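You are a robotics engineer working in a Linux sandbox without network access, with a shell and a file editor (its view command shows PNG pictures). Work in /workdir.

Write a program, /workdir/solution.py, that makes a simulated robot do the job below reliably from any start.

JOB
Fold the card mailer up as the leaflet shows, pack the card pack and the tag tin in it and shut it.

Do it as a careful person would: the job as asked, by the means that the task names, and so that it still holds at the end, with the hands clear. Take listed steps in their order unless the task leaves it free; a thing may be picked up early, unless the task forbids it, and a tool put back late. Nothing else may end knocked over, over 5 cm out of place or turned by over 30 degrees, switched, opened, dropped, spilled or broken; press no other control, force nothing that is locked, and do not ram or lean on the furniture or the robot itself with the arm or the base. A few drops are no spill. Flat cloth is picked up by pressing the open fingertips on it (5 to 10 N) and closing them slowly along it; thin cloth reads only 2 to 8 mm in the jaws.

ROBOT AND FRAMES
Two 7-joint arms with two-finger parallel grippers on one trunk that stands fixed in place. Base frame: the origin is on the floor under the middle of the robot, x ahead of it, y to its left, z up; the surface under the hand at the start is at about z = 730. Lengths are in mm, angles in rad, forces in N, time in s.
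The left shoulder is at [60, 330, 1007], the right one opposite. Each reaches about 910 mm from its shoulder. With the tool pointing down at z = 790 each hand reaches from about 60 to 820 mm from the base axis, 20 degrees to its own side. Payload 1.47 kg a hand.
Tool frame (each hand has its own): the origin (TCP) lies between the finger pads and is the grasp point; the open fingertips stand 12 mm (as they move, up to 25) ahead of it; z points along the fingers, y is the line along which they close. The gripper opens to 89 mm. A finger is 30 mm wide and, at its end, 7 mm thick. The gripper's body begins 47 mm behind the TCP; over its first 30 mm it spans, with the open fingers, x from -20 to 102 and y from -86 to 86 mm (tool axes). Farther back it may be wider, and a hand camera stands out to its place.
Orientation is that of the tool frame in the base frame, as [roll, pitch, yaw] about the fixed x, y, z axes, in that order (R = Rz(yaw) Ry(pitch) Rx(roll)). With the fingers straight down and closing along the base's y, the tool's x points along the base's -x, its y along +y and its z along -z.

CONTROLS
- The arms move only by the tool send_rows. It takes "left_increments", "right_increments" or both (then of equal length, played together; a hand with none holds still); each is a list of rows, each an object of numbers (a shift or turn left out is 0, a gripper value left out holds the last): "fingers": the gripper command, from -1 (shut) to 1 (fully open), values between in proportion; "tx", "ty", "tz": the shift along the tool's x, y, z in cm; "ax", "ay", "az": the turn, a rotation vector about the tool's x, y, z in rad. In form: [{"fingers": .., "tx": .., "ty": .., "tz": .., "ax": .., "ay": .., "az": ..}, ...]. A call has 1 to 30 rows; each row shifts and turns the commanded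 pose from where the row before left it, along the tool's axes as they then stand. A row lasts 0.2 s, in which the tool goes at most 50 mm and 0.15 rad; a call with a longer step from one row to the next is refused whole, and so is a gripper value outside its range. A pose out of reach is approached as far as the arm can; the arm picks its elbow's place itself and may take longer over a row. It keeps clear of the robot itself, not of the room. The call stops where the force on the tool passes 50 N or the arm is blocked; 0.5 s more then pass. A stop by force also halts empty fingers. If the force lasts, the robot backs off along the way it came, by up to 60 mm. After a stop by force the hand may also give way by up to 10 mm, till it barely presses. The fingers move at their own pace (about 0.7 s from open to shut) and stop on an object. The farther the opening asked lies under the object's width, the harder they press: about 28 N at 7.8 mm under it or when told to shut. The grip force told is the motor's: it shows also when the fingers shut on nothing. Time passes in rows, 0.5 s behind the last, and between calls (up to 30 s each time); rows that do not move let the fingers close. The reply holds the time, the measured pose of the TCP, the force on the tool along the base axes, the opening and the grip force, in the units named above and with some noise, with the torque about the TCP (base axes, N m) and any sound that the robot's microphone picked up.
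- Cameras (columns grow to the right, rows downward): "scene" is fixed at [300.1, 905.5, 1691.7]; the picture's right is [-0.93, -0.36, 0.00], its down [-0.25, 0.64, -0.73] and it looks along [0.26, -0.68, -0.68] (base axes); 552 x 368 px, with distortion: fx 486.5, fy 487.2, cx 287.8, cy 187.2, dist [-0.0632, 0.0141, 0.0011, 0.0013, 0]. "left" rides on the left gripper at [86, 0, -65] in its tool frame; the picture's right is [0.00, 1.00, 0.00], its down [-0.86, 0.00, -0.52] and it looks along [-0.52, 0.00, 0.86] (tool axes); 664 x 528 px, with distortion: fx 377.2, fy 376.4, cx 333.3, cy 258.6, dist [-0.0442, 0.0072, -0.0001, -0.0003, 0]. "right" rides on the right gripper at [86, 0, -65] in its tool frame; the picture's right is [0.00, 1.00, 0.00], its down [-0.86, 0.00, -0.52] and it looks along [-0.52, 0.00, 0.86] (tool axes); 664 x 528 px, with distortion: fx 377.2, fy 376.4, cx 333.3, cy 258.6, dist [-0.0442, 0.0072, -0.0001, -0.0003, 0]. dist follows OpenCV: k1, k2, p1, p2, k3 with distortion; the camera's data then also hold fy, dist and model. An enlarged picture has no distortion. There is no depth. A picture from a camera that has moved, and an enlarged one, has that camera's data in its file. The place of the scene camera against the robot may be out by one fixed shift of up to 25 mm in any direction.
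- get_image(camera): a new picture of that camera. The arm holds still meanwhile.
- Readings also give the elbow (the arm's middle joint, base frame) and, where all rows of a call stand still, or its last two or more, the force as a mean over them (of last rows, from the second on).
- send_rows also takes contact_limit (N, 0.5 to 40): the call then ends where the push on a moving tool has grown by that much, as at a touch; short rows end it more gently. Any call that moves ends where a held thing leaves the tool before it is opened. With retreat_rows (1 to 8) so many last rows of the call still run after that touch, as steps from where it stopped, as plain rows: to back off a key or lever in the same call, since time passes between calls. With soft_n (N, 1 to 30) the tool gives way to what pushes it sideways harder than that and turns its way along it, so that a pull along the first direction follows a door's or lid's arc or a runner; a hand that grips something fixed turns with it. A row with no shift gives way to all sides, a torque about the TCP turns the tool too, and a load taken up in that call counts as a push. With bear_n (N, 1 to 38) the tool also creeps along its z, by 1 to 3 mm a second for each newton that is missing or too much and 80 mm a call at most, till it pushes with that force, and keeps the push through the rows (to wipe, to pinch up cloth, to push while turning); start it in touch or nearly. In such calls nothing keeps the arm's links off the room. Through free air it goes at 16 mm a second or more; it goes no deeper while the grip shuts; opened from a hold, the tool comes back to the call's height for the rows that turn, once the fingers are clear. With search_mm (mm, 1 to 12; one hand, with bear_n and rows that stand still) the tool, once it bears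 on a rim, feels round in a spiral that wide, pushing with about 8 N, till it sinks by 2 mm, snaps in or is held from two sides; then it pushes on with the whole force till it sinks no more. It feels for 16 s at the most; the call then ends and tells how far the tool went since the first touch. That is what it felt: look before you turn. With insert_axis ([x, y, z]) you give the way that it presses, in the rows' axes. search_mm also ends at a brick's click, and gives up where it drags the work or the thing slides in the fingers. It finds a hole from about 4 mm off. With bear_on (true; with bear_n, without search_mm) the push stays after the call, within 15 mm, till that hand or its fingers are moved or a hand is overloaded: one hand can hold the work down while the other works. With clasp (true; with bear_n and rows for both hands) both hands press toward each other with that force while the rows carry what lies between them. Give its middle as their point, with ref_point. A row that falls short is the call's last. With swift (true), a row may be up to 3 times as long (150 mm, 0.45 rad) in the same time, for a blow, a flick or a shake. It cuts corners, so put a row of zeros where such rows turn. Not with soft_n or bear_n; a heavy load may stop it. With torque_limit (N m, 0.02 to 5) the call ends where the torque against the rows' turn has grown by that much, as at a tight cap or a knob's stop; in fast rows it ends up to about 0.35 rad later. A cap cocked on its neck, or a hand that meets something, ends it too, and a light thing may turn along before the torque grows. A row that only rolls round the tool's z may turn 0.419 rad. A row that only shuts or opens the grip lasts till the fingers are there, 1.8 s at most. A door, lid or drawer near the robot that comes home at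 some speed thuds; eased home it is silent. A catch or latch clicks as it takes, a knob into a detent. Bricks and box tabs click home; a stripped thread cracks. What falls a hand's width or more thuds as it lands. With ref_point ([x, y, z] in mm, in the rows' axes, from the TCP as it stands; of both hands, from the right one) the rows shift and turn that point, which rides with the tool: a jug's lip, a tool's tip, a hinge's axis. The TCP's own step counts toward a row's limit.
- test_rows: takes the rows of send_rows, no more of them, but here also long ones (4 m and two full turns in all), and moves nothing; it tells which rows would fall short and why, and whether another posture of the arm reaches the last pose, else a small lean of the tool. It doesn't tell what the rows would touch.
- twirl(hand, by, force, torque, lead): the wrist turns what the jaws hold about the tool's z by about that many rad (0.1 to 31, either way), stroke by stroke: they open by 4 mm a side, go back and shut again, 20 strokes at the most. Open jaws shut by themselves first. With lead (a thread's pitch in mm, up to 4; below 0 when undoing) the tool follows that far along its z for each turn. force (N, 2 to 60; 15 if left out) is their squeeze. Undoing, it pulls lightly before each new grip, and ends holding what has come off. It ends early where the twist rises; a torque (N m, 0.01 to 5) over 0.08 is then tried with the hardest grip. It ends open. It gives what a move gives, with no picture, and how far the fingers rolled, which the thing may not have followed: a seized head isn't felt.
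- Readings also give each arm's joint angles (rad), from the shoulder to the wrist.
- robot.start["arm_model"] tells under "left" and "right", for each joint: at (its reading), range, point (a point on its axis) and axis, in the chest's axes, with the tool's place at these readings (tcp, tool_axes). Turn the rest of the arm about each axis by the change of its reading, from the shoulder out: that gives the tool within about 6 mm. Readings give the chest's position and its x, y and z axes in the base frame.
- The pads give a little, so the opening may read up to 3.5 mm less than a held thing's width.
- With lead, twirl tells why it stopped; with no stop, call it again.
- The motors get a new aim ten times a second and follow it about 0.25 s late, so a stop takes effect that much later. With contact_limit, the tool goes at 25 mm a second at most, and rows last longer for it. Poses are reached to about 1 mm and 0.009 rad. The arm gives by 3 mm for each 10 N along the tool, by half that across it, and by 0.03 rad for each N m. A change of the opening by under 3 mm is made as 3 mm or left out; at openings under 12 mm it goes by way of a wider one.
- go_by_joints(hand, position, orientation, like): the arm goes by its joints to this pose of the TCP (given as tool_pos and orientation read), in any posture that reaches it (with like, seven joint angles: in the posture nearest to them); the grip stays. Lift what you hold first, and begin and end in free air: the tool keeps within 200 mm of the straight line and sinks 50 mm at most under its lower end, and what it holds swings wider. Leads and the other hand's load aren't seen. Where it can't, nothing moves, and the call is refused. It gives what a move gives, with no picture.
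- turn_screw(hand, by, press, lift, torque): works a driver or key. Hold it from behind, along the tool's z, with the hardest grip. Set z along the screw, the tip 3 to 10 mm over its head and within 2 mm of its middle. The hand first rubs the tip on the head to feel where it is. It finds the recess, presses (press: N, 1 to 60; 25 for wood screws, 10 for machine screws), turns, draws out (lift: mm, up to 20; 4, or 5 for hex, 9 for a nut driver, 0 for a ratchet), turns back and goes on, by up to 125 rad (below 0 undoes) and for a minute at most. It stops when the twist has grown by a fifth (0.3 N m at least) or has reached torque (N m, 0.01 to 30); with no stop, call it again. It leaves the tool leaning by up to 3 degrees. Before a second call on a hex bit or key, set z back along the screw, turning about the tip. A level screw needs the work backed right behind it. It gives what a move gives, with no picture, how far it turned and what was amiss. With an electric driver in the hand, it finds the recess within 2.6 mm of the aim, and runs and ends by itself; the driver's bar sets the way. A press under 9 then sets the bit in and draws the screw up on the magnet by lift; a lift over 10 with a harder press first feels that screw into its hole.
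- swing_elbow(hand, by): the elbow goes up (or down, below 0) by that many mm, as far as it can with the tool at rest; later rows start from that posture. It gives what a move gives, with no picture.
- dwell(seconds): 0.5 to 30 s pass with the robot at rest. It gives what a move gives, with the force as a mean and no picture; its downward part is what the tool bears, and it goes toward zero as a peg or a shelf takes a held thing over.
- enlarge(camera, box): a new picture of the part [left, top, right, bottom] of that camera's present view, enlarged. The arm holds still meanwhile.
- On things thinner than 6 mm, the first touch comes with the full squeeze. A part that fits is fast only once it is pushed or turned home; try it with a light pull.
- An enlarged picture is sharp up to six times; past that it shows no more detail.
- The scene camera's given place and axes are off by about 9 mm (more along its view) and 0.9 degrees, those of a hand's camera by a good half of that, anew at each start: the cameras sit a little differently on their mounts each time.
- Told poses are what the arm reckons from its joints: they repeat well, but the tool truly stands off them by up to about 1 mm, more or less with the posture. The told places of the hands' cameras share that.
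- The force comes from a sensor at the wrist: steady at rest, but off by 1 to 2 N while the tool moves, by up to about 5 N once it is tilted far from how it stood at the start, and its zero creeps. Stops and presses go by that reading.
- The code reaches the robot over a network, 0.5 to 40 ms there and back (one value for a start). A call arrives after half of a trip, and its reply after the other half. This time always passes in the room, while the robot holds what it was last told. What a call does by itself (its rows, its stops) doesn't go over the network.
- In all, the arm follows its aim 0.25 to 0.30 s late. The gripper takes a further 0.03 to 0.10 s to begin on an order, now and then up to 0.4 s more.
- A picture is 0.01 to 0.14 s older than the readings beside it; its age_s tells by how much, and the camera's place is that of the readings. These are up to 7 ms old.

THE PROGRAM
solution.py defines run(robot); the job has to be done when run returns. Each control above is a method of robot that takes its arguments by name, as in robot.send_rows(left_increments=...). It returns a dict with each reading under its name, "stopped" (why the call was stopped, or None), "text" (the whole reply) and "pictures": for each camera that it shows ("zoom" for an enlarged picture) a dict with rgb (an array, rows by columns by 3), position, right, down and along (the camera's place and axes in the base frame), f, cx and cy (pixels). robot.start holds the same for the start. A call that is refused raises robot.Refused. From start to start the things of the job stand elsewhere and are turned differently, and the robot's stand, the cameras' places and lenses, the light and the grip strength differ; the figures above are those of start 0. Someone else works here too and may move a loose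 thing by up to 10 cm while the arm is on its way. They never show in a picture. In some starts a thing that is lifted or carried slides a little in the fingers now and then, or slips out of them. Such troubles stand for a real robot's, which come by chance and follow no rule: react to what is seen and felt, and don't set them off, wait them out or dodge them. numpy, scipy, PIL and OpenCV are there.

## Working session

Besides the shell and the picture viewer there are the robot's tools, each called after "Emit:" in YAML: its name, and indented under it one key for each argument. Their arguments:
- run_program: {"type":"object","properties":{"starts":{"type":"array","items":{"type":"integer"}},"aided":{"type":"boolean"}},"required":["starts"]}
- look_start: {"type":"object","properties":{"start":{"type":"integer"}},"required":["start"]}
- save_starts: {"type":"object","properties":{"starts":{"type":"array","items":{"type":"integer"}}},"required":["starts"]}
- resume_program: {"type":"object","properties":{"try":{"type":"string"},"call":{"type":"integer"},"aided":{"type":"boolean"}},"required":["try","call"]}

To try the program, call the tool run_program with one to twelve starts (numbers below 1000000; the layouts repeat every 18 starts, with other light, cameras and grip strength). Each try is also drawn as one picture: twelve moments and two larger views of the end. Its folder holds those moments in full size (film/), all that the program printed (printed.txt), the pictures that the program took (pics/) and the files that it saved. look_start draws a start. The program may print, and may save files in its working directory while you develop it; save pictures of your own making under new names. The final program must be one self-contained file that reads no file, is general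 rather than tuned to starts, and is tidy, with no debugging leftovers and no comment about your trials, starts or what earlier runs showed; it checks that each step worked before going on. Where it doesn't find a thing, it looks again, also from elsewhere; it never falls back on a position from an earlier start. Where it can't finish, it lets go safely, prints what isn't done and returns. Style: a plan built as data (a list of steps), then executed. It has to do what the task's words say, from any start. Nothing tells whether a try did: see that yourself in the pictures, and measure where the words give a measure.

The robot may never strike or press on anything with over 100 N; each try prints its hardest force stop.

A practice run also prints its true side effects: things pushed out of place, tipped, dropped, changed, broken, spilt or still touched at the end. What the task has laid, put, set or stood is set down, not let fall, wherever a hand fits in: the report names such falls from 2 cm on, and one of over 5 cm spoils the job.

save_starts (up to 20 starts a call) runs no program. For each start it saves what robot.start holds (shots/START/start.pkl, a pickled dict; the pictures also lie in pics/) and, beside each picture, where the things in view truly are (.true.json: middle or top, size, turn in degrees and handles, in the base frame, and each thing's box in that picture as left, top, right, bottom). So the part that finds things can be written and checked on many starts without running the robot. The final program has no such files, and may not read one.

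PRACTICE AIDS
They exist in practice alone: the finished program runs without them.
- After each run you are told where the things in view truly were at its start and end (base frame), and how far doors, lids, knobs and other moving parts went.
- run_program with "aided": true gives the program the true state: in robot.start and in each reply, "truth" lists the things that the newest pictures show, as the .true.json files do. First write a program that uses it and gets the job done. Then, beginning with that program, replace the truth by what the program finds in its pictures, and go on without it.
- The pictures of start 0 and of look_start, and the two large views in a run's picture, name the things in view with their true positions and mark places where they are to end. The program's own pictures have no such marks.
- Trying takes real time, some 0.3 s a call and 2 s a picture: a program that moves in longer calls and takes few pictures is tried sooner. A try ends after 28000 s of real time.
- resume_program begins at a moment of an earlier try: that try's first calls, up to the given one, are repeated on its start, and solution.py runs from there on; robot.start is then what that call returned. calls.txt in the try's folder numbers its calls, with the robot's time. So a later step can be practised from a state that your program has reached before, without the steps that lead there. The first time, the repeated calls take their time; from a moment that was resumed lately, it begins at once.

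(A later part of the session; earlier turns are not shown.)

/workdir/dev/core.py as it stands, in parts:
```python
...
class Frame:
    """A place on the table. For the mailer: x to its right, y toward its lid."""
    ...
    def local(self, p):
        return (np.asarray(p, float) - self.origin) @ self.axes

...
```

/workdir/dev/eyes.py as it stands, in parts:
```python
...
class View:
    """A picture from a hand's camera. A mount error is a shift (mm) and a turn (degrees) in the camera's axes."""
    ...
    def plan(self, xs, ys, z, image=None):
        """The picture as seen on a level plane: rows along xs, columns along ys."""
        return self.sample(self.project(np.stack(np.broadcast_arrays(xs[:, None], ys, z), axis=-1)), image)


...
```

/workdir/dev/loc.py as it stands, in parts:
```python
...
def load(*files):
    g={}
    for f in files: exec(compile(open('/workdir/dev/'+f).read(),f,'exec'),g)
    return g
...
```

```bash
cd /workdir; cat dev/steps2.py dev/steps3.py
```

```text
    def hold_side(self, hand):
        """Pins the blank by the flat inner wall on this hand's side."""
        s = SIDE[hand]
        hold = self.box.pose((s * 203, 0, CARD), -s * X * sin(40) - Z * cos(40), -s * X, 86, (-12, 0, -0.7))
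        self.arms.jump(hand, self.by(hold, z=90))
        self.arms.press(hand, hold, 37)

    def press_over(self, t, point):
        """Presses the front or back wall (t), held at point, down until its crease has set upright."""
        arms, start = self.arms, self.arms.aim["right"]
        touch = start[1].T @ (self.box.world(point) - start[0])
        for _ in range(16):
            position, axes, _ = arms.measured("right")
            _, y, z = self.box.local(position + axes @ touch)
            left = z - CARD - (HALF_Y - t * y) * np.tan(np.radians(180 - 160))
            _, sideways, down = arms.force("right") @ self.box.axes
            self.note(f'over {HALF_Y - t * y:.0f} {z:.0f} {left:.1f}')
            if left < 0.7 or down > 42:
                break
            give = np.clip(0.8 * (t * sideways - 0.3 * down) - 2.5, -3, 3)
            arms.go("right", self.by(arms.aim["right"], y=t * give, z=-min(7, left + 1.5)), step=4)
        arms.go("right", start, step=12)
        return left < 2

    def on_back(self, deg):
        """The right hand's shut fingers behind the back wall, which is raised by deg; and the point touched."""
        along, normal = panel(Y, deg)
        off = np.interp(deg, (55, 90, 130), (17, 36, 50))
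        pitch = np.interp(deg, (55, 90, 120), (30, 48, 70))
        fingers = (-X * cos(pitch) - along * sin(pitch)) * cos(off) + normal * sin(off)
        point = vec(np.interp(deg, (55, 120), (84, 76)), HALF_Y, CARD / 2) + np.interp(deg, (55, 110), (56, 67)) * along - normal * CARD / 2
        return self.box.push_pose(point, fingers, along * cos(pitch) - X * sin(pitch), normal), point

    def crease_back(self):
        arms, by = self.arms, self.by
        start, last = self.on_back(46)[0], self.on_back(75)[0]
        arms.jump("right", by(start, 125, -40, 70)); self.note('jump')
        arms.go("right", by(start, 95, 5, 10), *[self.on_back(a)[0] for a in sweep(46, 134, 8)])
        self.press_over(1, self.on_back(134)[1])
        arms.go("right", *[self.on_back(a)[0] for a in sweep(134, 75, 8)], by(last, 100, 10, 30)); self.note('A2 rel')

    def crease_front(self):
        arms, by = self.arms, self.by
        start, last = self.on_front(28)[0], self.on_front(72)[0]
        arms.go("right", by(arms.aim["right"], 20, -150, 30))
        arms.jump("right", by(start, 40, -30, 80)); self.note('jump')
        arms.go("right", by(start, 0, -24, 20), by(start, 0, -14, 0), *[self.on_front(a)[0] for a in sweep(28, 134, 8)])
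        self.press_over(-1, self.on_front(134)[1])
        arms.go("right", *[self.on_front(a)[0] for a in sweep(134, 72, 8)], by(last, 0, -20, 60)); self.note('B2 rel')

    def right_back(self, hand):
        """Pushes the lid forward by its wing until the back wall stands upright."""
        arms, s = self.arms, SIDE[hand]
        pose = self.box.pose((s * 122, 150, 135), -s * X * cos(20) - Z * sin(20), Z)
        arms.jump(hand, self.by(pose, s * 80, -40, 20))
        arms.go(hand, self.by(pose, s * 60), pose)
        arms.go(hand, self.by(pose, y=-110), step=25); self.note('pushed')
        arms.go(hand, self.by(pose, y=-50), self.by(pose, s * 80, -50), step=25); self.note('upright')

    def on_ear(self, s, t, deg, further=0.0):
        """Shut fingers behind an ear (side s, of the front or back wall t) that is folded in by deg."""
        along = s * X * cos(deg) - t * Y * sin(deg)
        normal = -s * X * sin(deg) - t * Y * cos(deg)
        marks = (-55, 0, 45, 90, 130, 170)
        if t > 0:
            lean = np.interp(deg, marks, (48, 45, 34, 20, 28, 37))
            way = np.interp(deg, marks, (0, 10, 45, 75, 90, 90))
            camera = s * X * sin(way) + Y * cos(way)
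        else:
            lean = np.interp(deg, marks, (12, 12, 12, 10, 10, 11))
            way = 90 - np.clip(deg, 0, 180)
            camera = Y * cos(np.clip(deg, 0, 90)) - s * X * sin(np.clip(deg, 0, 90))
        fingers = -(s * X * cos(way) - Y * sin(way)) * sin(lean) - Z * cos(lean)
        point = vec(100 * s, HALF_Y * t, np.interp(deg, (45, 90), (13, 26 if t > 0 else 15))) + np.interp(deg, (90, 170), (44, 38)) * along + normal * (further - CARD / 2)
        return self.box.push_pose(point, fingers, camera, normal, centred=True)

    def fold_ears(self, hand):
        arms, by, s = self.arms, self.by, SIDE[hand]
        for t in (1, -1):
            start = self.on_ear(s, t, -55)
            if t > 0:
                arms.go(hand, by(arms.aim[hand], s * 170, 0, 40))
                arms.jump(hand, by(start, s * 110, -60, 80)); self.note('jump')
                arms.go(hand, by(start, s * 70, 20, 40), by(start, s * 5, 15, 0)); self.note('behind')
            else:
                arms.go(hand, by(arms.aim[hand], s * 30, -40, 10))
                arms.jump(hand, by(start, s * 15, -15, 85))
                arms.go(hand, by(start, 0, -8, 0)); self.note('behind')
            arms.go(hand, *[self.on_ear(s, t, a) for a in sweep(-55, 172, 14)], self.on_ear(s, t, 172, 5)); self.note('ear')
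            last = self.on_ear(s, t, 70)
            arms.go(hand, *[self.on_ear(s, t, a) for a in sweep(172, 70, 17)], by(last, s * 35, -t * 5, 75)); self.note('ear rel')

    def front_pinch(self, hand, opening):
        s = SIDE[hand]
        return self.box.pose((s * 48, -HALF_Y, 36), -s * X * sin(32) - Z * cos(32), -s * X, opening)

    def on_side(self, s, deg):
        """Shut fingers under a side wall that is raised, still unrolled, by deg."""
        along, normal = panel(s * X, deg)
        fingers, camera = self.roller(s, np.interp(deg, (40, 90), (48, 34)), np.interp(deg, (15, 70), (0, 25)))
        face = vec(s * HALF_X, -12, CARD / 2) - normal * CARD / 2
        inward = -s * X * cos(48) + Z * sin(48)
        back = np.sign(tool_axes(fingers, camera)[:, 1] @ inward)
        by_edge = self.box.pose(face + 130 * along, fingers, camera, 0, (0, back * 12.5, -24))
        by_tip = self.box.pose(face + 110 * along, fingers, camera, 0, (0, back * 9, -3))
        k = np.interp(deg, (35, 60), (0, 1))
        return (by_edge[0] * (1 - k) + by_tip[0] * k,) + by_tip[1:]

    @staticmethod
    def roller(s, out, ahead):
        down = -s * X * sin(out) - Z * cos(out)
        return down * cos(ahead) + Y * sin(ahead), Y * cos(ahead) - down * sin(ahead)

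    def on_inner(self, s, deg):
        """One finger on an inner wall rolled over by deg, the other ready outside the outer wall."""
        along, normal = Z * cos(deg) - s * X * sin(deg), -s * X * cos(deg) - Z * sin(deg)
        top = min(deg, 90)
        hinge = vec(s * HALF_X, -12, CARD / 2 + WALL) + 6.4 * (Z * cos(top) - s * X * sin(top))
        fingers, camera = self.roller(s, np.interp(deg, (0, 50, 85), (34, 16, 0)), 25)
        axes = tool_axes(fingers, camera)
        point = hinge + np.interp(deg, (100, 140), (42, 50)) * along - normal * CARD / 2
        opening = np.interp(deg, (20, 70), (0, 52)) if deg < 90 else HALF_X + 1 - s * point[0]
        inward = np.sign(axes[:, 1] @ (-s * X))
        thick = np.interp(deg, (0, 60, 90), (9, 6, 0.5))
        low = np.interp(deg, (0, 60), (0, -12))
        return self.box.pose(point, fingers, camera, opening, (low, inward * (opening / 2 + thick), -1))

    def fold_side(self, hand):
        arms, by, s = self.arms, self.by, SIDE[hand]
        other = HANDS[hand == "left"]
        over, under = self.front_pinch(other, 36), self.on_side(s, 14)
        arms.jump(other, backed(by(over, z=30), 50))
        arms.go(other, backed(over, 45), over)
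        arms.grip(other, 0); self.note('pinched')
        if not self.done:
            self.right_back(hand)
        arms.jump(hand, by(under, s * 45, 0, 70))
        arms.go(hand, by(under, s * 45))
        held = arms.aim[other]
        pivot = self.box.world((-s * (HALF_X if self.done else 234), 0, 0))
        tilt = turn(self.box.axes @ Y, -s * (9 if self.done else 6.5))
        arms.go(other, (pivot + tilt @ (held[0] - pivot), tilt @ held[1], 0), step=10, angle=0.04); self.note('tilted')
        arms.go(hand, under, step=20)
        arms.go(other, held, by(held, z=-3), step=10, angle=0.04); self.note('down')
        arms.go(hand, *[self.on_side(s, a) for a in sweep(14, 90, 8)]); self.note('up')
        arms.go(hand, *[self.on_inner(s, a) for a in sweep(0, 148, 8)]); self.note('rolled')
        rolled = arms.aim[hand]
        for k in range(5):
            arms.go(hand, by(rolled, s * 5, 0, 2 + k)[:2] + (26,))
            arms.grip(hand, 0); self.note('squeezed')
            if arms.opening(hand) < 12:
                break
            arms.go(hand, rolled)
        arms.go(hand, by(rolled, s * 11, 0, 4)[:2] + (26,)); self.note('let')
        top = self.box.push_pose((s * 99, 0, WALL + CARD), rolled[1][:, 2] @ self.box.axes, Y, -Z)
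        arms.go(hand, by(top, z=20)[:2] + (26,))
        arms.grip(hand, 0)
        arms.press(hand, top, 12); self.note('seated')
        arms.go(hand, by(top, z=50))
        arms.go(other, held)
        arms.grip(other, 30)
        arms.go(other, backed(arms.aim[other], 60)); self.note('free')
        self.done = True

    def hold_front(self, hand):
        over = self.front_pinch(hand, 36)
        self.arms.jump(hand, backed(self.by(over, z=30), 50))
        self.arms.go(hand, backed(over, 45), over)
        self.arms.grip(hand, 0); self.note('pinched')

    def let_go(self, hand):
        self.arms.grip(hand, 30)
        self.arms.go(hand, backed(self.arms.aim[hand], 70))

    def pack(self, hand, middle, heading, width, spot, last, ahead):
        """Takes a thing lying at middle, with the camera toward heading, and sets it down in the tray."""
        arms, s = self.arms, SIDE[hand]
        def pose(point, z, heading, opening):
            camera = turn(Z, heading) @ X
            return Frame(0, 0, 0).pose((*(point[:2] + ahead * camera[:2]), z), -Z, camera, width)[:2] + (opening,)
        middle, last, grip = vec(*middle), self.box.yaw + last, width - 12
        beside, over, goal = (self.box.world((*p, 0)) for p in ((s * 240, -8), (spot[0], -8), spot))
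        arms.jump(hand, pose(middle, 150, heading, OPEN))
        arms.go(hand, pose(middle, 40, heading, OPEN), pose(middle, 4, heading, OPEN))
        arms.grip(hand, grip); self.note('gripped')
        arms.go(hand, pose(middle, 104, heading, grip), pose(beside, 104, heading, grip), step=25)
        arms.go(hand, *[pose(beside, 104, a, grip) for a in sweep(heading, last - s * 45, 60)]); self.note('turned')
        arms.go(hand, pose(over, 90, last, grip), pose(goal, 75, last, grip), pose(goal, CARD + 12, last, grip), step=25)
        arms.go(hand, pose(goal, CARD + 1, last, grip), step=4, contact_limit=4); self.note('down')
        arms.grip(hand, width + 7); self.note('opened')
        arms.go(hand, shifted(arms.aim[hand], 100 * Z), self.by(arms.aim[hand], s * 30, -80, 140)); self.note('packed')

    @staticmethod
    def lid_panel(deg):
        """Direction and outer normal of a panel that leans forward from upright by deg."""
        return Z * cos(deg) - Y * sin(deg), Z * sin(deg) + Y * cos(deg)

    def on_tuck(self, s, deg, opening):
        along = self.lid_panel(deg)[0]
        point = vec(s * 62, HALF_Y, CARD / 2 + WALL + LID) + 27 * along
        return self.box.pose(point, -s * X * cos(30) - along * sin(30), -along, opening)

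    def fold_tuck(self, hand):
        arms, s = self.arms, SIDE[hand]
        arms.jump(hand, backed(self.on_tuck(s, 0, 60), 90))
        arms.go(hand, backed(self.on_tuck(s, 0, 60), 50), self.on_tuck(s, 0, 60))
        arms.grip(hand, 0); self.note('has tuck')
        arms.go(hand, *[self.on_tuck(s, a, 0) for a in sweep(0, 104, 7)]); self.note('tuck')
        arms.go(hand, *[self.on_tuck(s, a, 0) for a in sweep(104, 55, 7)])
        arms.grip(hand, 30)
        arms.go(hand, backed(arms.aim[hand], 70)); self.note('tuck rel')

    def on_lid_wing(self, s, deg):
        """One finger behind a wing that is folded by deg, the other ready behind the lid."""
        along, normal = s * X * cos(deg) - Y * sin(deg), -Y * cos(deg) - s * X * sin(deg)
        out = np.interp(deg, (0, 50, 85), (30, 16, 0))
        fingers = (-s * X * cos(out) - Y * sin(out)) * cos(20) - Z * sin(20)
        point = vec(s * 92.5, HALF_Y, 108) + 36 * along - normal * CARD / 2
        opening = np.interp(deg, (20, 70), (0, 46)) if deg < 90 else HALF_Y + np.interp(deg, (105, 135), (10, 2)) - point[1]
        forward = np.sign(tool_axes(fingers, Z)[:, 1] @ -Y)
        thick = np.interp(deg, (0, 60, 90), (9, 6, 0.5))
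        return self.box.pose(point, fingers, Z, opening, (np.interp(deg, (0, 60), (0, 12)), forward * (opening / 2 + thick), -1))

    def fold_wing(self, hand):
        arms, by, s = self.arms, self.by, SIDE[hand]
        start = self.on_lid_wing(s, 0)
        arms.jump(hand, by(start, s * 80, -20, 10))
        arms.go(hand, by(start, s * 40, 14), by(start, 0, 14), *[self.on_lid_wing(s, a) for a in sweep(0, 90, 10)]); self.note('wing 90')
        arms.go(hand, *[self.on_lid_wing(s, a) for a in sweep(90, 172, 10)]); self.note('wing'); 
        arms.go(hand, *[self.on_lid_wing(s, a) for a in sweep(172, 80, 12)], by(self.on_lid_wing(s, 80), s * 60)); self.note('wing rel')

    def on_lid(self, s, lid, tuck):
        """Both fingers astride the tuck's crease: one on the lid, closed by lid, one on the tuck, folded by tuck."""
        (along, normal), (flap, face) = self.lid_panel(lid), self.lid_panel(lid + tuck)
        crease = vec(s * np.interp(lid, (0, 40), (50, -10)), HALF_Y, CARD / 2 + WALL) + LID * along
        on_lid, on_tuck = crease - 30 * along + normal * CARD / 2, crease + 36 * flap + face * CARD / 2
        across = on_tuck - on_lid
        out = unit(np.cross(across, X))
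        out = out * np.sign(out @ normal)
        lean = np.interp(lid, (0, 36), (70, 32))
        return self.box.pose((on_lid + on_tuck) / 2, -s * X * sin(lean) - out * cos(lean), out, np.linalg.norm(across) - 1, (-13, 0, -1))

    def shut_lid(self, hand):
        arms, by, s = self.arms, self.by, SIDE[hand]
        other = HANDS[hand == "left"]
        hold = self.box.pose((-s * 104, -5, WALL + 3), s * X * sin(25) - Z * cos(25), -s * X, 0, (-7, 0, 0))
        arms.jump(other, by(hold, -s * 30, -30, 70))
        arms.bear_down(other, hold, 34); self.note('held')
        start = self.on_lid(s, -10, 35)
        arms.jump(hand, by(start, s * 100, -20, 20))
        arms.go(hand, by(start, s * 60), start); self.note('at lid')
        arms.go(hand, *[self.on_lid(s, a, np.interp(a, (0, 25), (35, 44))) for a in sweep(-10, 36, 8)]); self.note('lid 36')
        for a in sweep(44, 118, 25)[:-1]:
            arms.go(hand, *[self.on_lid(s, np.interp(b, (44, 118), (36, 54)), b) for b in sweep(a, a + 74 / 3, 9)]); self.note('tuck')
        arms.go(hand, *[self.on_lid(s, a, 118) for a in sweep(54, 68, 4)]); self.note('lid 68')
        arms.go(hand, *[self.on_lid(s, 68, a) for a in sweep(118, 40, 10)]); self.note('tuck free')
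        arms.resync(other)
        arms.go(other, by(arms.aim[other], z=20), by(arms.aim[other], -s * 60, 0, 60))
        arms.go(hand, *[self.on_lid(s, a, np.interp(a, (68, 90), (40, 5))) for a in sweep(68, 94, 4)]); self.note('lid 94')
        arms.go(hand, by(arms.aim[hand], z=20), by(arms.aim[hand], z=130), step=15); self.note('shut')
```

```bash
cd /workdir; cat dev/vt.py dev/loc.py; cat /tmp/v6.py; ls runs shots; sed -n 1,181p dev/sim.py
```

```text
import pickle,time,sys
for f in ('core.py','eyes.py'): exec(compile(open('/workdir/dev/'+f).read(),f,'exec'))
np.set_printoptions(precision=2,suppress=True,linewidth=170)
def loadv(path,hand):
    c,r,T=pickle.load(open(path+'.pkl','rb')); c['rgb']=cv2.imread(path+'.png')[:,:,::-1]; v=View(hand,c); v.T=T; v.r=r; return v
def fine(T):
    P={'card mailer':(0,0),'front wall':(0,-93),'back wall':(0,93),'lid':(0,184.5),'tuck flap':(0,272.7)}
    for n,s in SIDE.items(): P.update({n+' outer wall':(s*134.7,0),n+' wall top':(s*169.5,0),n+' inner wall':(s*204.2,0),n+' front ear':(s*128.5,-93.5),n+' back ear':(s*128.5,93.5)})
    ks=[k for k in P if k in T]; m=T['card mailer']
    return least_squares(lambda v:np.ravel([Frame(*v).world((*P[k],0))[:2]-T[k]['centre'][:2] for k in ks]),[*m['centre'][:2],m['yaw']]).x
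def draw(v,box,folds,edge=0,reach=3):
    im=v.picture['rgb'][:,:,::-1].copy(); o=Outline(v,box,folds,edge); o.match(reach); ok=o.found&(abs(o.misses(*fold(box,folds)))<1.5)
    for p,k in zip(v.project(o.point),ok): cv2.circle(im,tuple(int(a*4) for a in p),5,(0,200,0) if k else (0,0,255),-1,cv2.LINE_AA,2)
    return im
import sys,time; sys.path.insert(0,'/workdir/dev')
import sim as SM, numpy as np
def load(*files):
    g={}
    for f in files: exec(compile(open('/workdir/dev/'+f).read(),f,'exec'),g)
    return g
def make(g,S,quiet=False):
    S.start['chest position']=[0,0,1007]
    J=g['Job'](S)
    def note(tag):
        r=S.reply(); m=r['sim']; F=J.box
        d=F.local(m['o']); a=' '.join(f'{k}={v:.0f}' for k,v in m['angles'].items() if abs(v)>1.5)
        fo=' '.join(h[0]+str(np.round(F.axes.T@r[h+'_ft_force']).astype(int)) for h in SM.HANDS if np.linalg.norm(r[h+'_ft_force'])>0.5)
        rep=S.report()
        if not quiet or '!!' in rep: print(f"{r['clock']:.0f} {tag}: d={d[0]:.0f},{d[1]:.0f},{(m['yaw']-F.yaw+180)%360-180:.1f} t={m['tilt']:.0f} {a} {fo} | {rep}")
        if S.shots: S.frames.append(S.draw())
    def look(err=(0,0,0)):
        m=S.reply()['sim']; J.box=g['Frame'](m['o'][0]+err[0],m['o'][1]+err[1],m['yaw']+err[2])
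    S.shots=False; J.note=note; J.look=look; look()
    return J
from vt import *
import json,warnings
for s in range(18):
    st=pickle.load(open(f'/workdir/shots/{s}/start.pkl','rb'))
    T={t['name']:t for c in ('scene','left','right') for t in (lambda j:j if isinstance(j,list) else j.get('things',j))(json.load(open(f'/workdir/shots/{s}/pics/000_{c}.true.json')))}
    vs=[View(c,st['pictures'][c]) for c in HANDS]; out=[]
    for th in (PACK,TIN):
        DEBUG[:]=[0]; f=find_thing(vs,th,748.); t=T.get(th.name,{'centre':[0,0],'yaw':0}); c=np.array(t['centre'][:2])
        tr=[d[:2] for d in DEBUG[1:] if np.linalg.norm(d[2]-c)<40]; fa=sorted([d[:2] for d in DEBUG[1:] if np.linalg.norm(d[2]-c)>=40])[-1:]
        out.append(f"{(f.origin[:2]-c).round().astype(int) if f else None} {(f.yaw-t['yaw']+90)%180-90 if f and th is PACK else ''} T{tr} F{fa}")
    print(s,*out,sep=' | ')
runs:
002_start1
003_start3
004_start3
005_start3
006_start3
007_start3
008_start3
009_start3
010_start3
011_start3
012_start3
013_start3
014_start3
015_start3
016_start3
017_start6
018_start3
019_start10
019_start12
019_start3
020_start3
021_start3
022_start3
023_start3
024_start3
025_start3
026_start3
027_start3
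028_start3
029_start3
030_start3
031_start3

shots:
0
1
10
11
12
13
14
15
16
17
2
3
4
5
6
7
8
9
"""local stand-in for the robot: MuJoCo card + floating grippers, arms checked kinematically"""
import numpy as np, mujoco, cv2, sys, pickle
from scipy.spatial.transform import Rotation as Rot, Slerp
sys.path.insert(0,'/workdir/dev')
from model import *
from arm import ARM
exec(open('/workdir/dev/lib0.py').read().split('HANDS=')[0].replace('def tip_ahead','def _ta')); exec(open('/workdir/dev/lib1.py').read().split('def jump')[0])
HANDS=('left','right'); T2=1.35
def f(a,k=1e-3): return ' '.join(f'{v*k:.6g}' for v in np.ravel(a))
def build(o,yaw,edge,pack,tin,mu,mupad):
    meshes=[]
    def mesh(v,name,attr=''):
        meshes.append(f'<mesh name="m{len(meshes)}" vertex="{f(v)}"/>'); return f'<geom name="{name}.{len(meshes)}" type="mesh" mesh="m{len(meshes)-1}" {attr}/>'
    def box(x,y,z,name,attr=''):
        meshes.append(''); lo,hi=np.array([x,y,z],float).T
        return f'<geom name="{name}.{len(meshes)}" type="box" pos="{f((lo+hi)/2)}" size="{f(abs(hi-lo)/2)}" {attr}/>'
    P=panels(); card=f'density="148" friction="{mu}" contype="1" conaffinity="15"'
    def body(p):
        n,par,h,e,out,L=p; out=np.array(out,float); zz=(-T2,T2)
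        if n=='base':
            g=box((-94.5,94.5),(-61.5,61.5),zz,n,card)
            for s in(1,-1):
                g+=box((s*99.5,s*103.2),(-61.5,61.5),zz,n,card)
                for y in((-61.5,-46),(-20,20),(46,61.5)): g+=box((s*94.5,s*99.5),y,zz,n,card)
        elif len(out)==4 and n[1:]!='inner': g=box(out[[0,2],0],out[[0,2],1],zz,n,card)
        else: g=mesh([(x,y,z) for x,y in out for z in zz],n,card)
        if n[1:]=='inner':
            for y in((23,42),(-42,-23)): g+=box((e[0]*233.9,e[0]*236.2),y,(-1.1,1.1),n+'tab',card)
        j='<freejoint name="box"/>' if par is None else f'<joint name="{n}" pos="{f((*h,0))}" axis="{f(np.cross((*e,0),(0,0,1)),1)}" armature="2e-5" damping="0.004" frictionloss="{8e-5*L}" solreffriction="0.004 1" solimpfriction="0.999 0.999 0.001" range="-150 177"/>'
        at=f'pos="{f((o[0],o[1],730+T2))}" euler="0 0 {yaw}"' if par is None else ''
        return f'<body name="{n}" {at}>{j}{g}'+''.join(body(q) for q in P if q[1]==n)+'</body>'
    B=body(P[0]); G=''; EQ=''; AC=''
    for k,h in enumerate(HANDS):
        c=f'mass="0" friction="{mu}" contype="{2<<k}" conaffinity="{15-(2<<k)}"'; H=h[0].upper()+'_'
        parts=gripper_parts(88.9); g=''.join(mesh(v,H+n,c) for n,v in parts[12:])
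            pp=parts[6*i:6*i+6]; t=tip_ahead(88.9); hw=44.45; I='<inertial pos="0 0 0" mass="0.03" diaginertia="2e-5 2e-5 2e-5"/>'
            J=lambda n,y,z:f'<joint name="{H}{n}{i}" pos="{f((0,s*y,z))}" axis="{s} 0 0" armature="0.003" damping="0.05"/>'
            plate=[(x,s*y,z) for y,r in((hw+2,0),(hw+5.5,0),(hw+7.5,2)) for x,z in((-15,t-40),(15,t-40),(15,t-3),(12,t-r),(-12,t-r),(-15,t-3))]
            fg=mesh(plate,H+'plate',c)+box((-14.5,14.5),(s*(hw+.4),s*(hw+2)),(t-39,t-.2),H+'pad',c.replace(f'friction="{mu}"',f'friction="{mupad}"'))+mesh(pp[1][1],H+'bar',c)+mesh(pp[2][1],H+'link',c)
            g+=f'<body gravcomp="1">{I}{J("k",35,-90.9)}{mesh(pp[3][1],H+"knuckle",c)}{mesh(pp[4][1],H+"knuckle",c)}<body gravcomp="1">{I}{J("f",70.45,t-61)}{fg}</body></body><body gravcomp="1">{I}{J("i",20,-76)}{mesh(pp[5][1],H+"inner",c)}</body>'
            for n,sg in(('k',1),('f',-1),('i',1)):
                if (n,i)!=('k',0): EQ+=f'<joint joint1="{H}{n}{i}" joint2="{H}k0" polycoef="0 {sg} 0 0 0" solref="0.004 1" solimp="0.99 0.99 0.001"/>'
        G+=f'<body name="{h}_m" mocap="true" pos="0.4 {0.3-0.6*k} 1"/><body name="{h}" pos="0.4 {0.3-0.6*k} 1" gravcomp="1"><freejoint name="{h}"/><inertial pos="0 0 0" mass="1" diaginertia="0.01 0.01 0.01"/>{g}</body>'
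        EQ+=f'<weld body1="{h}_m" body2="{h}" solref="-1100 -45" solimp="0.5 0.5 0.001" torquescale="2"/>'
        AC+=f'<position joint="{H}k0" kp="45" kv="0.5" forcerange="-3 3"/>'
    ob='contype="8" conaffinity="15" friction="0.5"'
    xml=f'''<mujoco><option timestep="0.002" integrator="implicitfast" cone="elliptic" impratio="20"><flag multiccd="enable"/></option><compiler boundinertia="1e-9"/>
<default><geom solref="0.005 1" solimp="0.98 0.995 0.001"/></default><asset>{"".join(meshes)}</asset><worldbody>
<geom name="table" type="box" pos="{f((edge+350,0,710))}" size="0.35 0.7 0.02" friction="0.45" priority="1" contype="8" conaffinity="15"/>{B}{G}
<body name="pack" pos="{f((pack[0],pack[1],739))}" euler="0 0 {pack[2]}"><freejoint/><geom name="pack" type="box" size="0.048 0.027 0.009" mass="0.07" {ob}/></body>
<body name="tin" pos="{f((tin[0],tin[1],739))}"><freejoint/><geom name="tin" type="cylinder" size="0.026 0.009" mass="0.03" {ob}/></body>
</worldbody><equality>{EQ}</equality><actuator>{AC}</actuator></mujoco>'''
    return mujoco.MjModel.from_xml_string(xml)
def segdist(a,b,c,d):
    t=np.linspace(0,1,12)[:,None]; return np.linalg.norm((a+(b-a)*t)[:,None]-(c+(d-c)*t)[None],axis=2).min()
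class Refused(Exception): pass
class Sim:
    Refused=Refused
    def __init__(s,o=(460,0),yaw=-90,edge=310,pack=(540,400,0),tin=(560,-300),mu=0.5,mupad=0.9):
        s.m=m=build(o,yaw,edge,pack,tin,mu,mupad); s.d=d=mujoco.MjData(m); s.edge=edge
        P=panels()[1:]; s.names=[p[0] for p in P]; s.L=np.array([p[5] for p in P])
        s.j=np.array([m.joint(n).id for n in s.names]); s.qa=m.jnt_qposadr[s.j]; s.mx=np.zeros(len(P)); s.rest=np.zeros(len(P))
        s.kin={h:Kin(ARM[h],V(0,0,1007)) for h in HANDS}; s.cmd={}; s.q={}; s.w={h:88.9 for h in HANDS}; s.wn=dict(s.w)
        s.gn=[m.geom(i).name.split('.')[0] for i in range(m.ngeom)]; s.touch={}; s.lint={}; s.frames=[]; s.film=None; s.n=0
        for k,h in enumerate(HANDS):
            p,R=V(430,180-360*k,1040),axes((0,0,-1),(-1,0,0)); s.cmd[h]=(p,R); s.q[h]=s.kin[h].ik(p,R,ARM[h]['at'])[0]
            a=m.joint(h).qposadr[0]; d.qpos[a:a+3]=p/1e3; d.qpos[a+3:a+7]=Rot.from_matrix(R).as_quat(scalar_first=True)
        s.play({},0.1); s.start=s.reply(); s.start['arm_model']=ARM
    def save(s,name): pickle.dump({k:v for k,v in s.__dict__.items() if k not in('kin','frames')},open(f'/tmp/sim_{name}.pkl','wb'))
    def load(s,name): s.__dict__.update(pickle.load(open(f'/tmp/sim_{name}.pkl','rb'))); s.start=s.reply(); s.start['arm_model']=ARM; s.touch={}; s.lint={}
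    def angles(s): return dict(zip(s.names,np.degrees(s.d.qpos[s.qa])))
    def crease(s):
        a=np.degrees(s.d.qpos[s.qa]); s.mx=np.maximum(s.mx,abs(a)); sb=np.interp(s.mx,[0,29,140,160,172,180],[15,15,73,76,81,83])
        s.rest=np.clip(s.rest,a-sb,a+sb); s.m.jnt_stiffness[s.j]=1.27e-3*s.L/np.radians(sb); s.m.qpos_spring[s.qa]=np.radians(s.rest)
    def forces(s):
        F={h:np.zeros(3) for h in HANDS}; c6=np.zeros(6); pair={}
        for i in range(s.d.ncon):
            c=s.d.contact[i]; a,b=s.gn[c.geom1],s.gn[c.geom2]
            if '_' not in a+b: continue
            mujoco.mj_contactForce(s.m,s.d,i,c6); fw=c6[:3]@c.frame.reshape(3,3)
            for n,sg in((a,-1),(b,1)):
                if n[1]=='_': F['left' if n[0]=='L' else 'right']+=sg*fw
            k=a+'>'+b if a[1]=='_' else b+'>'+a; pair[k]=pair.get(k,0)+c6[0]
        for k,v in pair.items():
            if v>0.05: s.touch[k]=max(s.touch.get(k,0),v)
        return F
    def meas(s,h): b=s.d.body(h); return b.xpos*1e3, b.xmat.reshape(3,3).copy()
    def opening(s,h): return 2*(9+55*np.sin(0.7005-s.d.joint(h[0].upper()+'_k0').qpos[0]))
    def play(s,to,T,stop=None):
        n=int(round(T/0.02)); fr=dict(s.cmd); rv={h:Rot.from_matrix(fr[h][1].T@to[h][1]).as_rotvec() for h in to}
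        for i in range(1,n+1):
            for k,h in enumerate(HANDS):
                if h in to: s.cmd[h]=(fr[h][0]+(to[h][0]-fr[h][0])*i/n, fr[h][1]@Rot.from_rotvec(rv[h]*i/n).as_matrix())
                if h in to or s.d.time==0: s.d.mocap_pos[k]=s.cmd[h][0]/1e3; s.d.mocap_quat[k]=Rot.from_matrix(s.cmd[h][1]).as_quat(scalar_first=True)
                s.wn[h]+=np.clip(s.w[h]-s.wn[h],-2.5,2.5); s.d.ctrl[k]=0.7005-np.arcsin(((s.wn[h] if s.wn[h]>0.1 else -5)/2-9)/55)
            s.crease(); mujoco.mj_step(s.m,s.d,10)
            if s.film and s.d.time>=s.film[0]: s.film[0]=s.d.time+s.film[1]; s.frames.append(s.draw())
            if i%5==0 or stop:
                F=s.forces()
                if max(np.linalg.norm(v) for v in F.values())>50: return 'stopped: force over 50 N'
                if stop and stop(F): return 'stopped: as much as was asked'
    def low(s,k,v): s.lint[k]=min(s.lint.get(k,1e9),v)
    def check(s,hs):
        seg={}
        for h in HANDS:
            K=s.kin[h]
            if h in hs:
                q,e=K.ik(*s.cmd[h],s.q[h],n=15); s.low(h[0]+'.jump',-abs(q-s.q[h]).max()*10); s.q[h]=q
                if e>3e-3: s.low(h[0]+'.REACH',-e*300)
                mg=np.minimum(q-K.rng[:,0],K.rng[:,1]-q); s.low(f'{h[0]}.J{mg.argmin()+1}',mg.min()*10)
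            p,R,P,A=K.fk(s.q[h]); z=R[:,2]; W=P[4]; fl=p-150*z
            seg[h]=[(P[1],P[3],55),(P[3],W,48),(W,p-247*z,45),(p-247*z,fl,42),(fl,p-80*z,45)]
            if h in hs:
                s.low(h[0]+'.table',min(min(a[2],b[2])-r for a,b,r in seg[h][1:4])-730)
                pts=np.vstack([v for n,v in gripper_parts(s.wn[h])])@R.T+p
                s.low(h[0]+'.platform',np.maximum(pts[:,0]-165,pts[:,2]-745).min()+30)
                s.low(h[0]+'.leaflet',min(((s.edge+450-b[0])*0.85+(b[2]-730)*0.5-r) for a,b,r in seg[h]))
                lid=s.d.body('tuck'); tp=np.array([(x,y,0) for x in(-87,-40,0,40,87) for y in(250,300)])@lid.xmat.reshape(3,3).T+lid.xpos*1e3
                s.low(h[0]+'.lid',min(segdist(a,b,t,t)-r for a,b,r in seg[h][1:4] for t in tp)+20)
        s.low('arms',min(segdist(a,b,c,d)-r-t for a,b,r in seg['left'][:4] for c,d,t in seg['right'])); s.seg=seg
    def reply(s,stopped=None):
        r=dict(clock=s.d.time,stopped=stopped,text=stopped or '',pictures={}); F=s.forces()
        for h in HANDS:
            p,R=s.meas(h); r.update({h+'_tool_pos':list(p),h+'_orientation':list(Rot.from_matrix(R).as_euler('xyz')),h+'_ft_force':list(np.round(F[h],1)),h+'_opening':max(0,s.opening(h)),h+'_joint angles':list(s.q[h])})
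        b=s.d.body('base'); R=b.xmat.reshape(3,3); r['sim']=dict(o=b.xpos*1e3,yaw=np.degrees(np.arctan2(R[1,0],R[0,0])),tilt=np.degrees(np.arccos(min(1,R[2,2]))),angles=s.angles(),edge=s.edge,pack=(s.d.body('pack').xpos*1e3,np.degrees(np.arctan2(s.d.body('pack').xmat[3],s.d.body('pack').xmat[0]))),tin=s.d.body('tin').xpos*1e3)
        return r
    def send_rows(s,left_increments=None,right_increments=None,contact_limit=None,**kw):
        assert not kw,kw
        rows={h:r for h,r in zip(HANDS,(left_increments,right_increments)) if r}; N=len(next(iter(rows.values()))); assert 1<=N<=30; F0=s.forces(); why=None
        stop=(lambda F:any(np.linalg.norm(F[h]-F0[h])>contact_limit for h in rows)) if contact_limit else None
        for i in range(N):
            to={}; T=0.2
            for h,rr in rows.items():
                r=rr[i]; t=V(*[r.get(k,0) for k in('tx','ty','tz')])*10; a=V(*[r.get(k,0) for k in('ax','ay','az')])
                assert np.linalg.norm(t)<=50.01 and np.linalg.norm(a)<=(0.1501 if abs(a[:2]).max()>1e-9 or t.any() else 0.419),(t,a)
                p,R=s.cmd[h]; to[h]=(p+R@t,R@Rot.from_rotvec(a).as_matrix())
                if contact_limit: T=max(T,np.linalg.norm(t)/25)
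                if 'fingers' in r:
                    s.w[h]=(r['fingers']+1)*44.45
                    if not t.any() and not a.any(): T=max(T,abs(s.w[h]-s.wn[h])/125)
            why=s.play(to,T,stop); s.check(rows)
            if why:
                why+=f' in row {i+1} '
                for h in rows: s.cmd[h]=s.meas(h)
                break
        s.play({h:s.cmd[h] for h in rows},0.4); s.n+=1
        return s.reply(why)
    def go_by_joints(s,hand,position,orientation,like=None):
        K=s.kin[hand]; q1,e=K.ik(V(*position),Rot.from_euler('xyz',orientation).as_matrix(),like or s.q[hand]); q0=s.q[hand].copy()
        if e>2e-3: raise Refused('out of reach')
        n=int(abs(q1-q0).max()/0.15)+3
        for i in range(1,n+1):
            s.q[hand]=q0+(q1-q0)*i/n; why=s.play({hand:K.fk(s.q[hand])[:2]},0.1); s.check([hand])
        s.play({},0.4); return s.reply(why)
    def dwell(s,seconds): s.play({},seconds); return s.reply()
    def report(s):
        t=' '.join(f'{k}:{v:.0f}' for k,v in s.touch.items()); l=' '.join(f'{k}={v:.0f}' for k,v in s.lint.items() if (v<(-5 if 'jump' in k else 8 if '.J' in k else 30))); s.touch={}; s.lint={}
        return t+(' !! '+l if l else '')
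    view=(35,30,1.0,(0,0,60))
    def draw(s,view=None):
        az,el,sc,c=view or s.view; b=s.d.body('base'); c=V(b.xpos[0]*1e3+c[1],b.xpos[1]*1e3-c[0],730+c[2]); az,el=np.radians([az,el])
        al=V(np.cos(az)*np.cos(el),np.sin(az)*np.cos(el),-np.sin(el)); ri=V(np.sin(az),-np.cos(az),0); dn=np.cross(al,ri); W,H=400,300
        from scipy.spatial import ConvexHull
        im=np.full((H,W,3),245,np.uint8); Z=np.full((H,W),1e9); m,d=s.m,s.d; yy,xx=np.mgrid[:H,:W]
            n=s.gn[g]; z=m.geom_size[g]
            if m.geom_type[g]==7: i=m.geom_dataid[g]; v=m.mesh_vert[m.mesh_vertadr[i]:m.mesh_vertadr[i]+m.mesh_vertnum[i]]
            elif m.geom_type[g]==6: v=np.array([(a,b,e) for a in(-1,1) for b in(-1,1) for e in(-1,1)])*z
            else: v=np.array([(z[0]*np.cos(a),z[0]*np.sin(a),e*z[1]) for a in np.arange(12)*np.pi/6 for e in(-1,1)])
            v=(v@d.geom_xmat[g].reshape(3,3).T+d.geom_xpos[g])*1e3-c; u=np.stack([v@ri*sc+W/2,v@dn*sc+H/2,v@al*sc],1); Hh=ConvexHull(u)
            col=V(200,120,60) if n[:2]=='L_' else V(70,70,200) if n[:2]=='R_' else V(225,225,225) if n=='table' else V(90,190,90) if n in('pack','tin') else V(110,170,215)*(0.85 if 'ear' in n or 'wing' in n or 'inner' in n or n=='tuck' else 1)
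            for t,e in zip(Hh.simplices,Hh.equations):
                if e[2]>-1e-3: continue
                k=np.zeros((H,W),np.uint8); cv2.fillConvexPoly(k,np.round(u[t,:2]*4).astype(np.int32),1,shift=2); k=k>0
                zz=np.clip(-(e[0]*xx[k]+e[1]*yy[k]+e[3])/e[2],u[t,2].min(),u[t,2].max()); ok=zz<Z[k]; iy,ix=yy[k][ok],xx[k][ok]; Z[iy,ix]=zz[ok]
                im[iy,ix]=col*(0.55+0.45*abs(e[:3]@unit((0.4,0.6,0.7))))
        cv2.putText(im,f'{d.time:.1f}',(3,14),0,0.5,(0,0,0),1); return im
    def sheet(s,name='/tmp/a.png',n=9,cols=3):
        fr=s.frames if len(s.frames)<=n else [s.frames[int(i)] for i in np.linspace(0,len(s.frames)-1,n)]
        fr=fr+[fr[0]*0]*(-len(fr)%cols); cv2.imwrite(name,np.vstack([np.hstack(fr[i:i+cols]) for i in range(0,len(fr),cols)]))
```

View /workdir/start0/pics/000_scene.png

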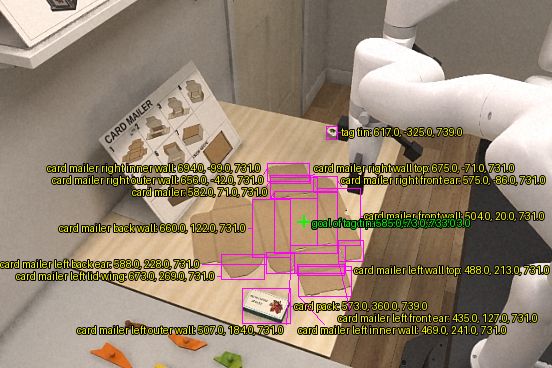

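```bash
cd /workdir; cat > /tmp/lay.py <<'E'
from vt import *
import json
for s in range(18):
    st=pickle.load(open(f'/workdir/shots/{s}/start.pkl','rb'))
    T={t['name']:t for c in ('scene','left','right') for t in (lambda j:j if isinstance(j,list) else j.get('things',j))(json.load(open(f'/workdir/shots/{s}/pics/000_{c}.true.json')))}
    if s==0: print(list(T))
    g=lambda n:(np.round(T[n]['centre'][:2]).astype(int).tolist(), round(T[n].get('yaw',0))) if n in T else None
    m=T['card mailer']; F=Frame(*m['centre'][:2],m['yaw'])
    lf=[n for n in T if 'leaf' in n]
    print(s,g('card mailer'),'pack',g('card pack'),'tin',g('tag tin'),'lf',[g(n) for n in lf][:1], 'loc', [F.local(T[n]['centre'])[:2].round().astype(int).tolist() for n in ('card pack','tag tin') if n in T])
E
dev/r /tmp/lay.py; ls runs/031_start3 runs/019_start10; tail -30 runs/028_start3/printed.txt
```

```text
['card mailer', 'card pack', 'card mailer inside', 'tag tin', 'card mailer left front ear', 'card mailer left wall top', 'card mailer left inner wall', 'card mailer left outer wall', 'card mailer left back ear', 'card mailer right front ear', 'card mailer front wall', 'card mailer back wall', 'card mailer right outer wall', 'card mailer right wall top', 'card mailer left lid wing', 'card mailer right inner wall']
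0 ([582, 71], -57) pack ([573, 360], 0) tin ([617, -325], -72) lf [] loc [[-247, 150], [351, -186]]
1 ([551, -29], -117) pack ([575, 329], -158) tin ([618, -317], -65) lf [] loc [[-330, -141], [226, 190]]
2 ([453, 27], -59) pack ([524, 372], -141) tin ([546, -242], -80) lf [] loc [[-259, 239], [278, -59]]
3 ([460, 53], -94) pack ([536, 424], -73) tin ([560, -211], -87) lf [] loc [[-375, 50], [256, 118]]
4 ([463, 53], -93) pack ([545, 360], -151) tin ([565, -277], -70) lf [] loc [[-311, 66], [324, 119]]
5 ([555, -3], -101) pack ([596, 290], 56) tin ([632, -329], -86) lf [([710, 708], -90)] loc [[-295, -16], [305, 138]]
6 ([398, 33], -108) pack ([469, 413], 10) tin ([519, -233], -112) lf [] loc [[-383, -50], [216, 197]]
7 ([446, 111], -119) pack ([486, 425], -139) tin ([549, -181], -90) lf [([496, 608], 0)] loc [[-294, -117], [205, 232]]
8 ([482, -89], -60) pack ([531, 279], -155) tin ([502, -366], -100) lf [] loc [[-294, 226], [250, -121]]
9 ([544, 113], -58) pack ([585, 413], -159) tin ([632, -201], -91) lf [] loc [[-233, 194], [313, -92]]
10 ([539, -70], 31) pack ([564, 295], 13) tin ([530, -338], -90) lf [] loc [[209, 300], [-146, -225]]
11 ([559, 27], -119) pack ([648, 336], 117) tin ([599, -310], -108) lf [([695, 575], 38)] loc [[-313, -72], [275, 198]]
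12 ([573, -30], -81) pack ([652, 276], 18) tin ([661, -371], -88) lf [([701, 447], 144)] loc [[-290, 126], [351, 34]]
13 ([449, 48], -62) pack ([518, 355], -13) tin ([513, -232], -79) lf [([552, 546], 144)] loc [[-239, 205], [277, -75]]
14 ([578, 150], -58) pack ([586, 396], -93) tin ([619, -247], -65) lf [] loc [[-204, 137], [358, -176]]
15 ([555, 54], -58) pack ([637, 398], -82) tin ([627, -274], -80) lf [([701, 547], 144)] loc [[-248, 252], [316, -113]]
16 ([482, 66], -96) pack ([598, 388], -116) tin ([616, -249], -62) lf [([652, 546], 144)] loc [[-332, 82], [299, 166]]
17 ([483, 50], -108) pack ([532, 350], -105) tin ([583, -319], -69) lf [] loc [[-300, -46], [320, 209]]
runs/019_start10:
calls.txt
film
film.png
pics
printed.txt
s0left.pkl
s0left.png
s0right.pkl
s0right.png
s1left.pkl
s1left.png
s1right.pkl
s1right.png
solution.py

runs/031_start3:
Lleft.pkl
Lleft.png
Lright.pkl
Lright.png
calls.txt
film
film.png
pics
printed.txt
solution.py
16 gripped d=0,0,0 rbe=90   rw51.9
18 turned d=0,0,0    rw51.9
20 down d=0,0,0    rw51.6
21 opened d=0,0,0   
22 packed d=0,0,0   
[(array([-26.,   6.,  12.]), 2.0), (array([42., -0., 12.]), 93.0)]
31 pinched d=1,-1,0    lw2.7
34 has tuck d=1,-1,0    lw2.7 rw2.7
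35 tuck d=2,1,0 l=3 tf=101 l4,2,1 r-3,-1,0  lw2.7 rw3.3
38 tuck rel d=1,-1,0 l=-0 tf=51   lw2.7
40 wing 90 d=-2,0,0 rlw=70 l-3,-1,2 r4,1,0  lw3.3
41 wing d=-3,1,1 rlw=172 l-4,-0,1 r5,1,1  lw3.3
42 wing rel d=1,-1,0 rlw=89   lw2.7
50 look d=1,-1,0   
53 pinched d=0,0,0    rw2.7
55 wing 90 d=3,1,0 llw=70 l-3,1,1 r4,-0,0  rw3.3
56 wing d=3,1,-1 llw=172 l-4,2,2 r4,-1,1  rw3.3
57 wing rel d=0,0,0 llw=91   rw2.7
65 look d=0,0,0   
69 held d=0,0,0  l-3,-5,18 
71 at lid d=0,0,0 liw=96 lwt=83 l-3,-4,18 
72 lid 50 d=1,-1,-1 l=48 tf=56 l-2,-3,17 r1,3,1 
STOP stopped in row 10 (right hand): the held thing left the tool; the commanded pose is now the measured one
74 tuck 118 d=1,7,2 l=52 tf=109 l-1,1,3 r1,-1,3 
75 lid 68 d=0,11,3 l=61 tf=103 l-1,1,2 r1,0,21  rw41.1
76 tuck free d=2,12,3 l=70 tf=60  
78 lid 94 d=2,11,3 l=87 tf=43 r-1,4,15 
79 shut d=2,10,2 l=66 tf=48  
85 end d=5,-3,-3 bw=91 l=49  
[(array([-20., -12.,  12.]), -2.0), (array([ 46., -39.,  12.]), 90.0)]
```

```bash
cd /workdir; cat > /tmp/v7.py <<'E'
from vt import *
import json
ims=[];
for s in (0,2,3,6,8,9,13,17):
    st=pickle.load(open(f'/workdir/shots/{s}/start.pkl','rb'))
    T={t['name']:t for c in ('scene','left','right') for t in (lambda j:j if isinstance(j,list) else j.get('things',j))(json.load(open(f'/workdir/shots/{s}/pics/000_{c}.true.json')))}
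    col=[]
    for c,n in (('left','card pack'),('right','tag tin')):
        v=View(c,st['pictures'][c]); p=T[n]['centre']
        im=v.plan(np.arange(-70,70,1.)+p[0],np.arange(-70,70,1.)+p[1],748.,v.rgb); col.append(np.nan_to_num(im)[:,:,::-1])
    ims.append(np.vstack(col))
cv2.imwrite('/tmp/a.png',np.hstack(ims))
E
dev/r /tmp/v7.py
```

```text
[ WARN:0@0.493] global loadsave.cpp:1063 imwrite_ Unsupported depth image for selected encoder is fallbacked to CV_8U.
```

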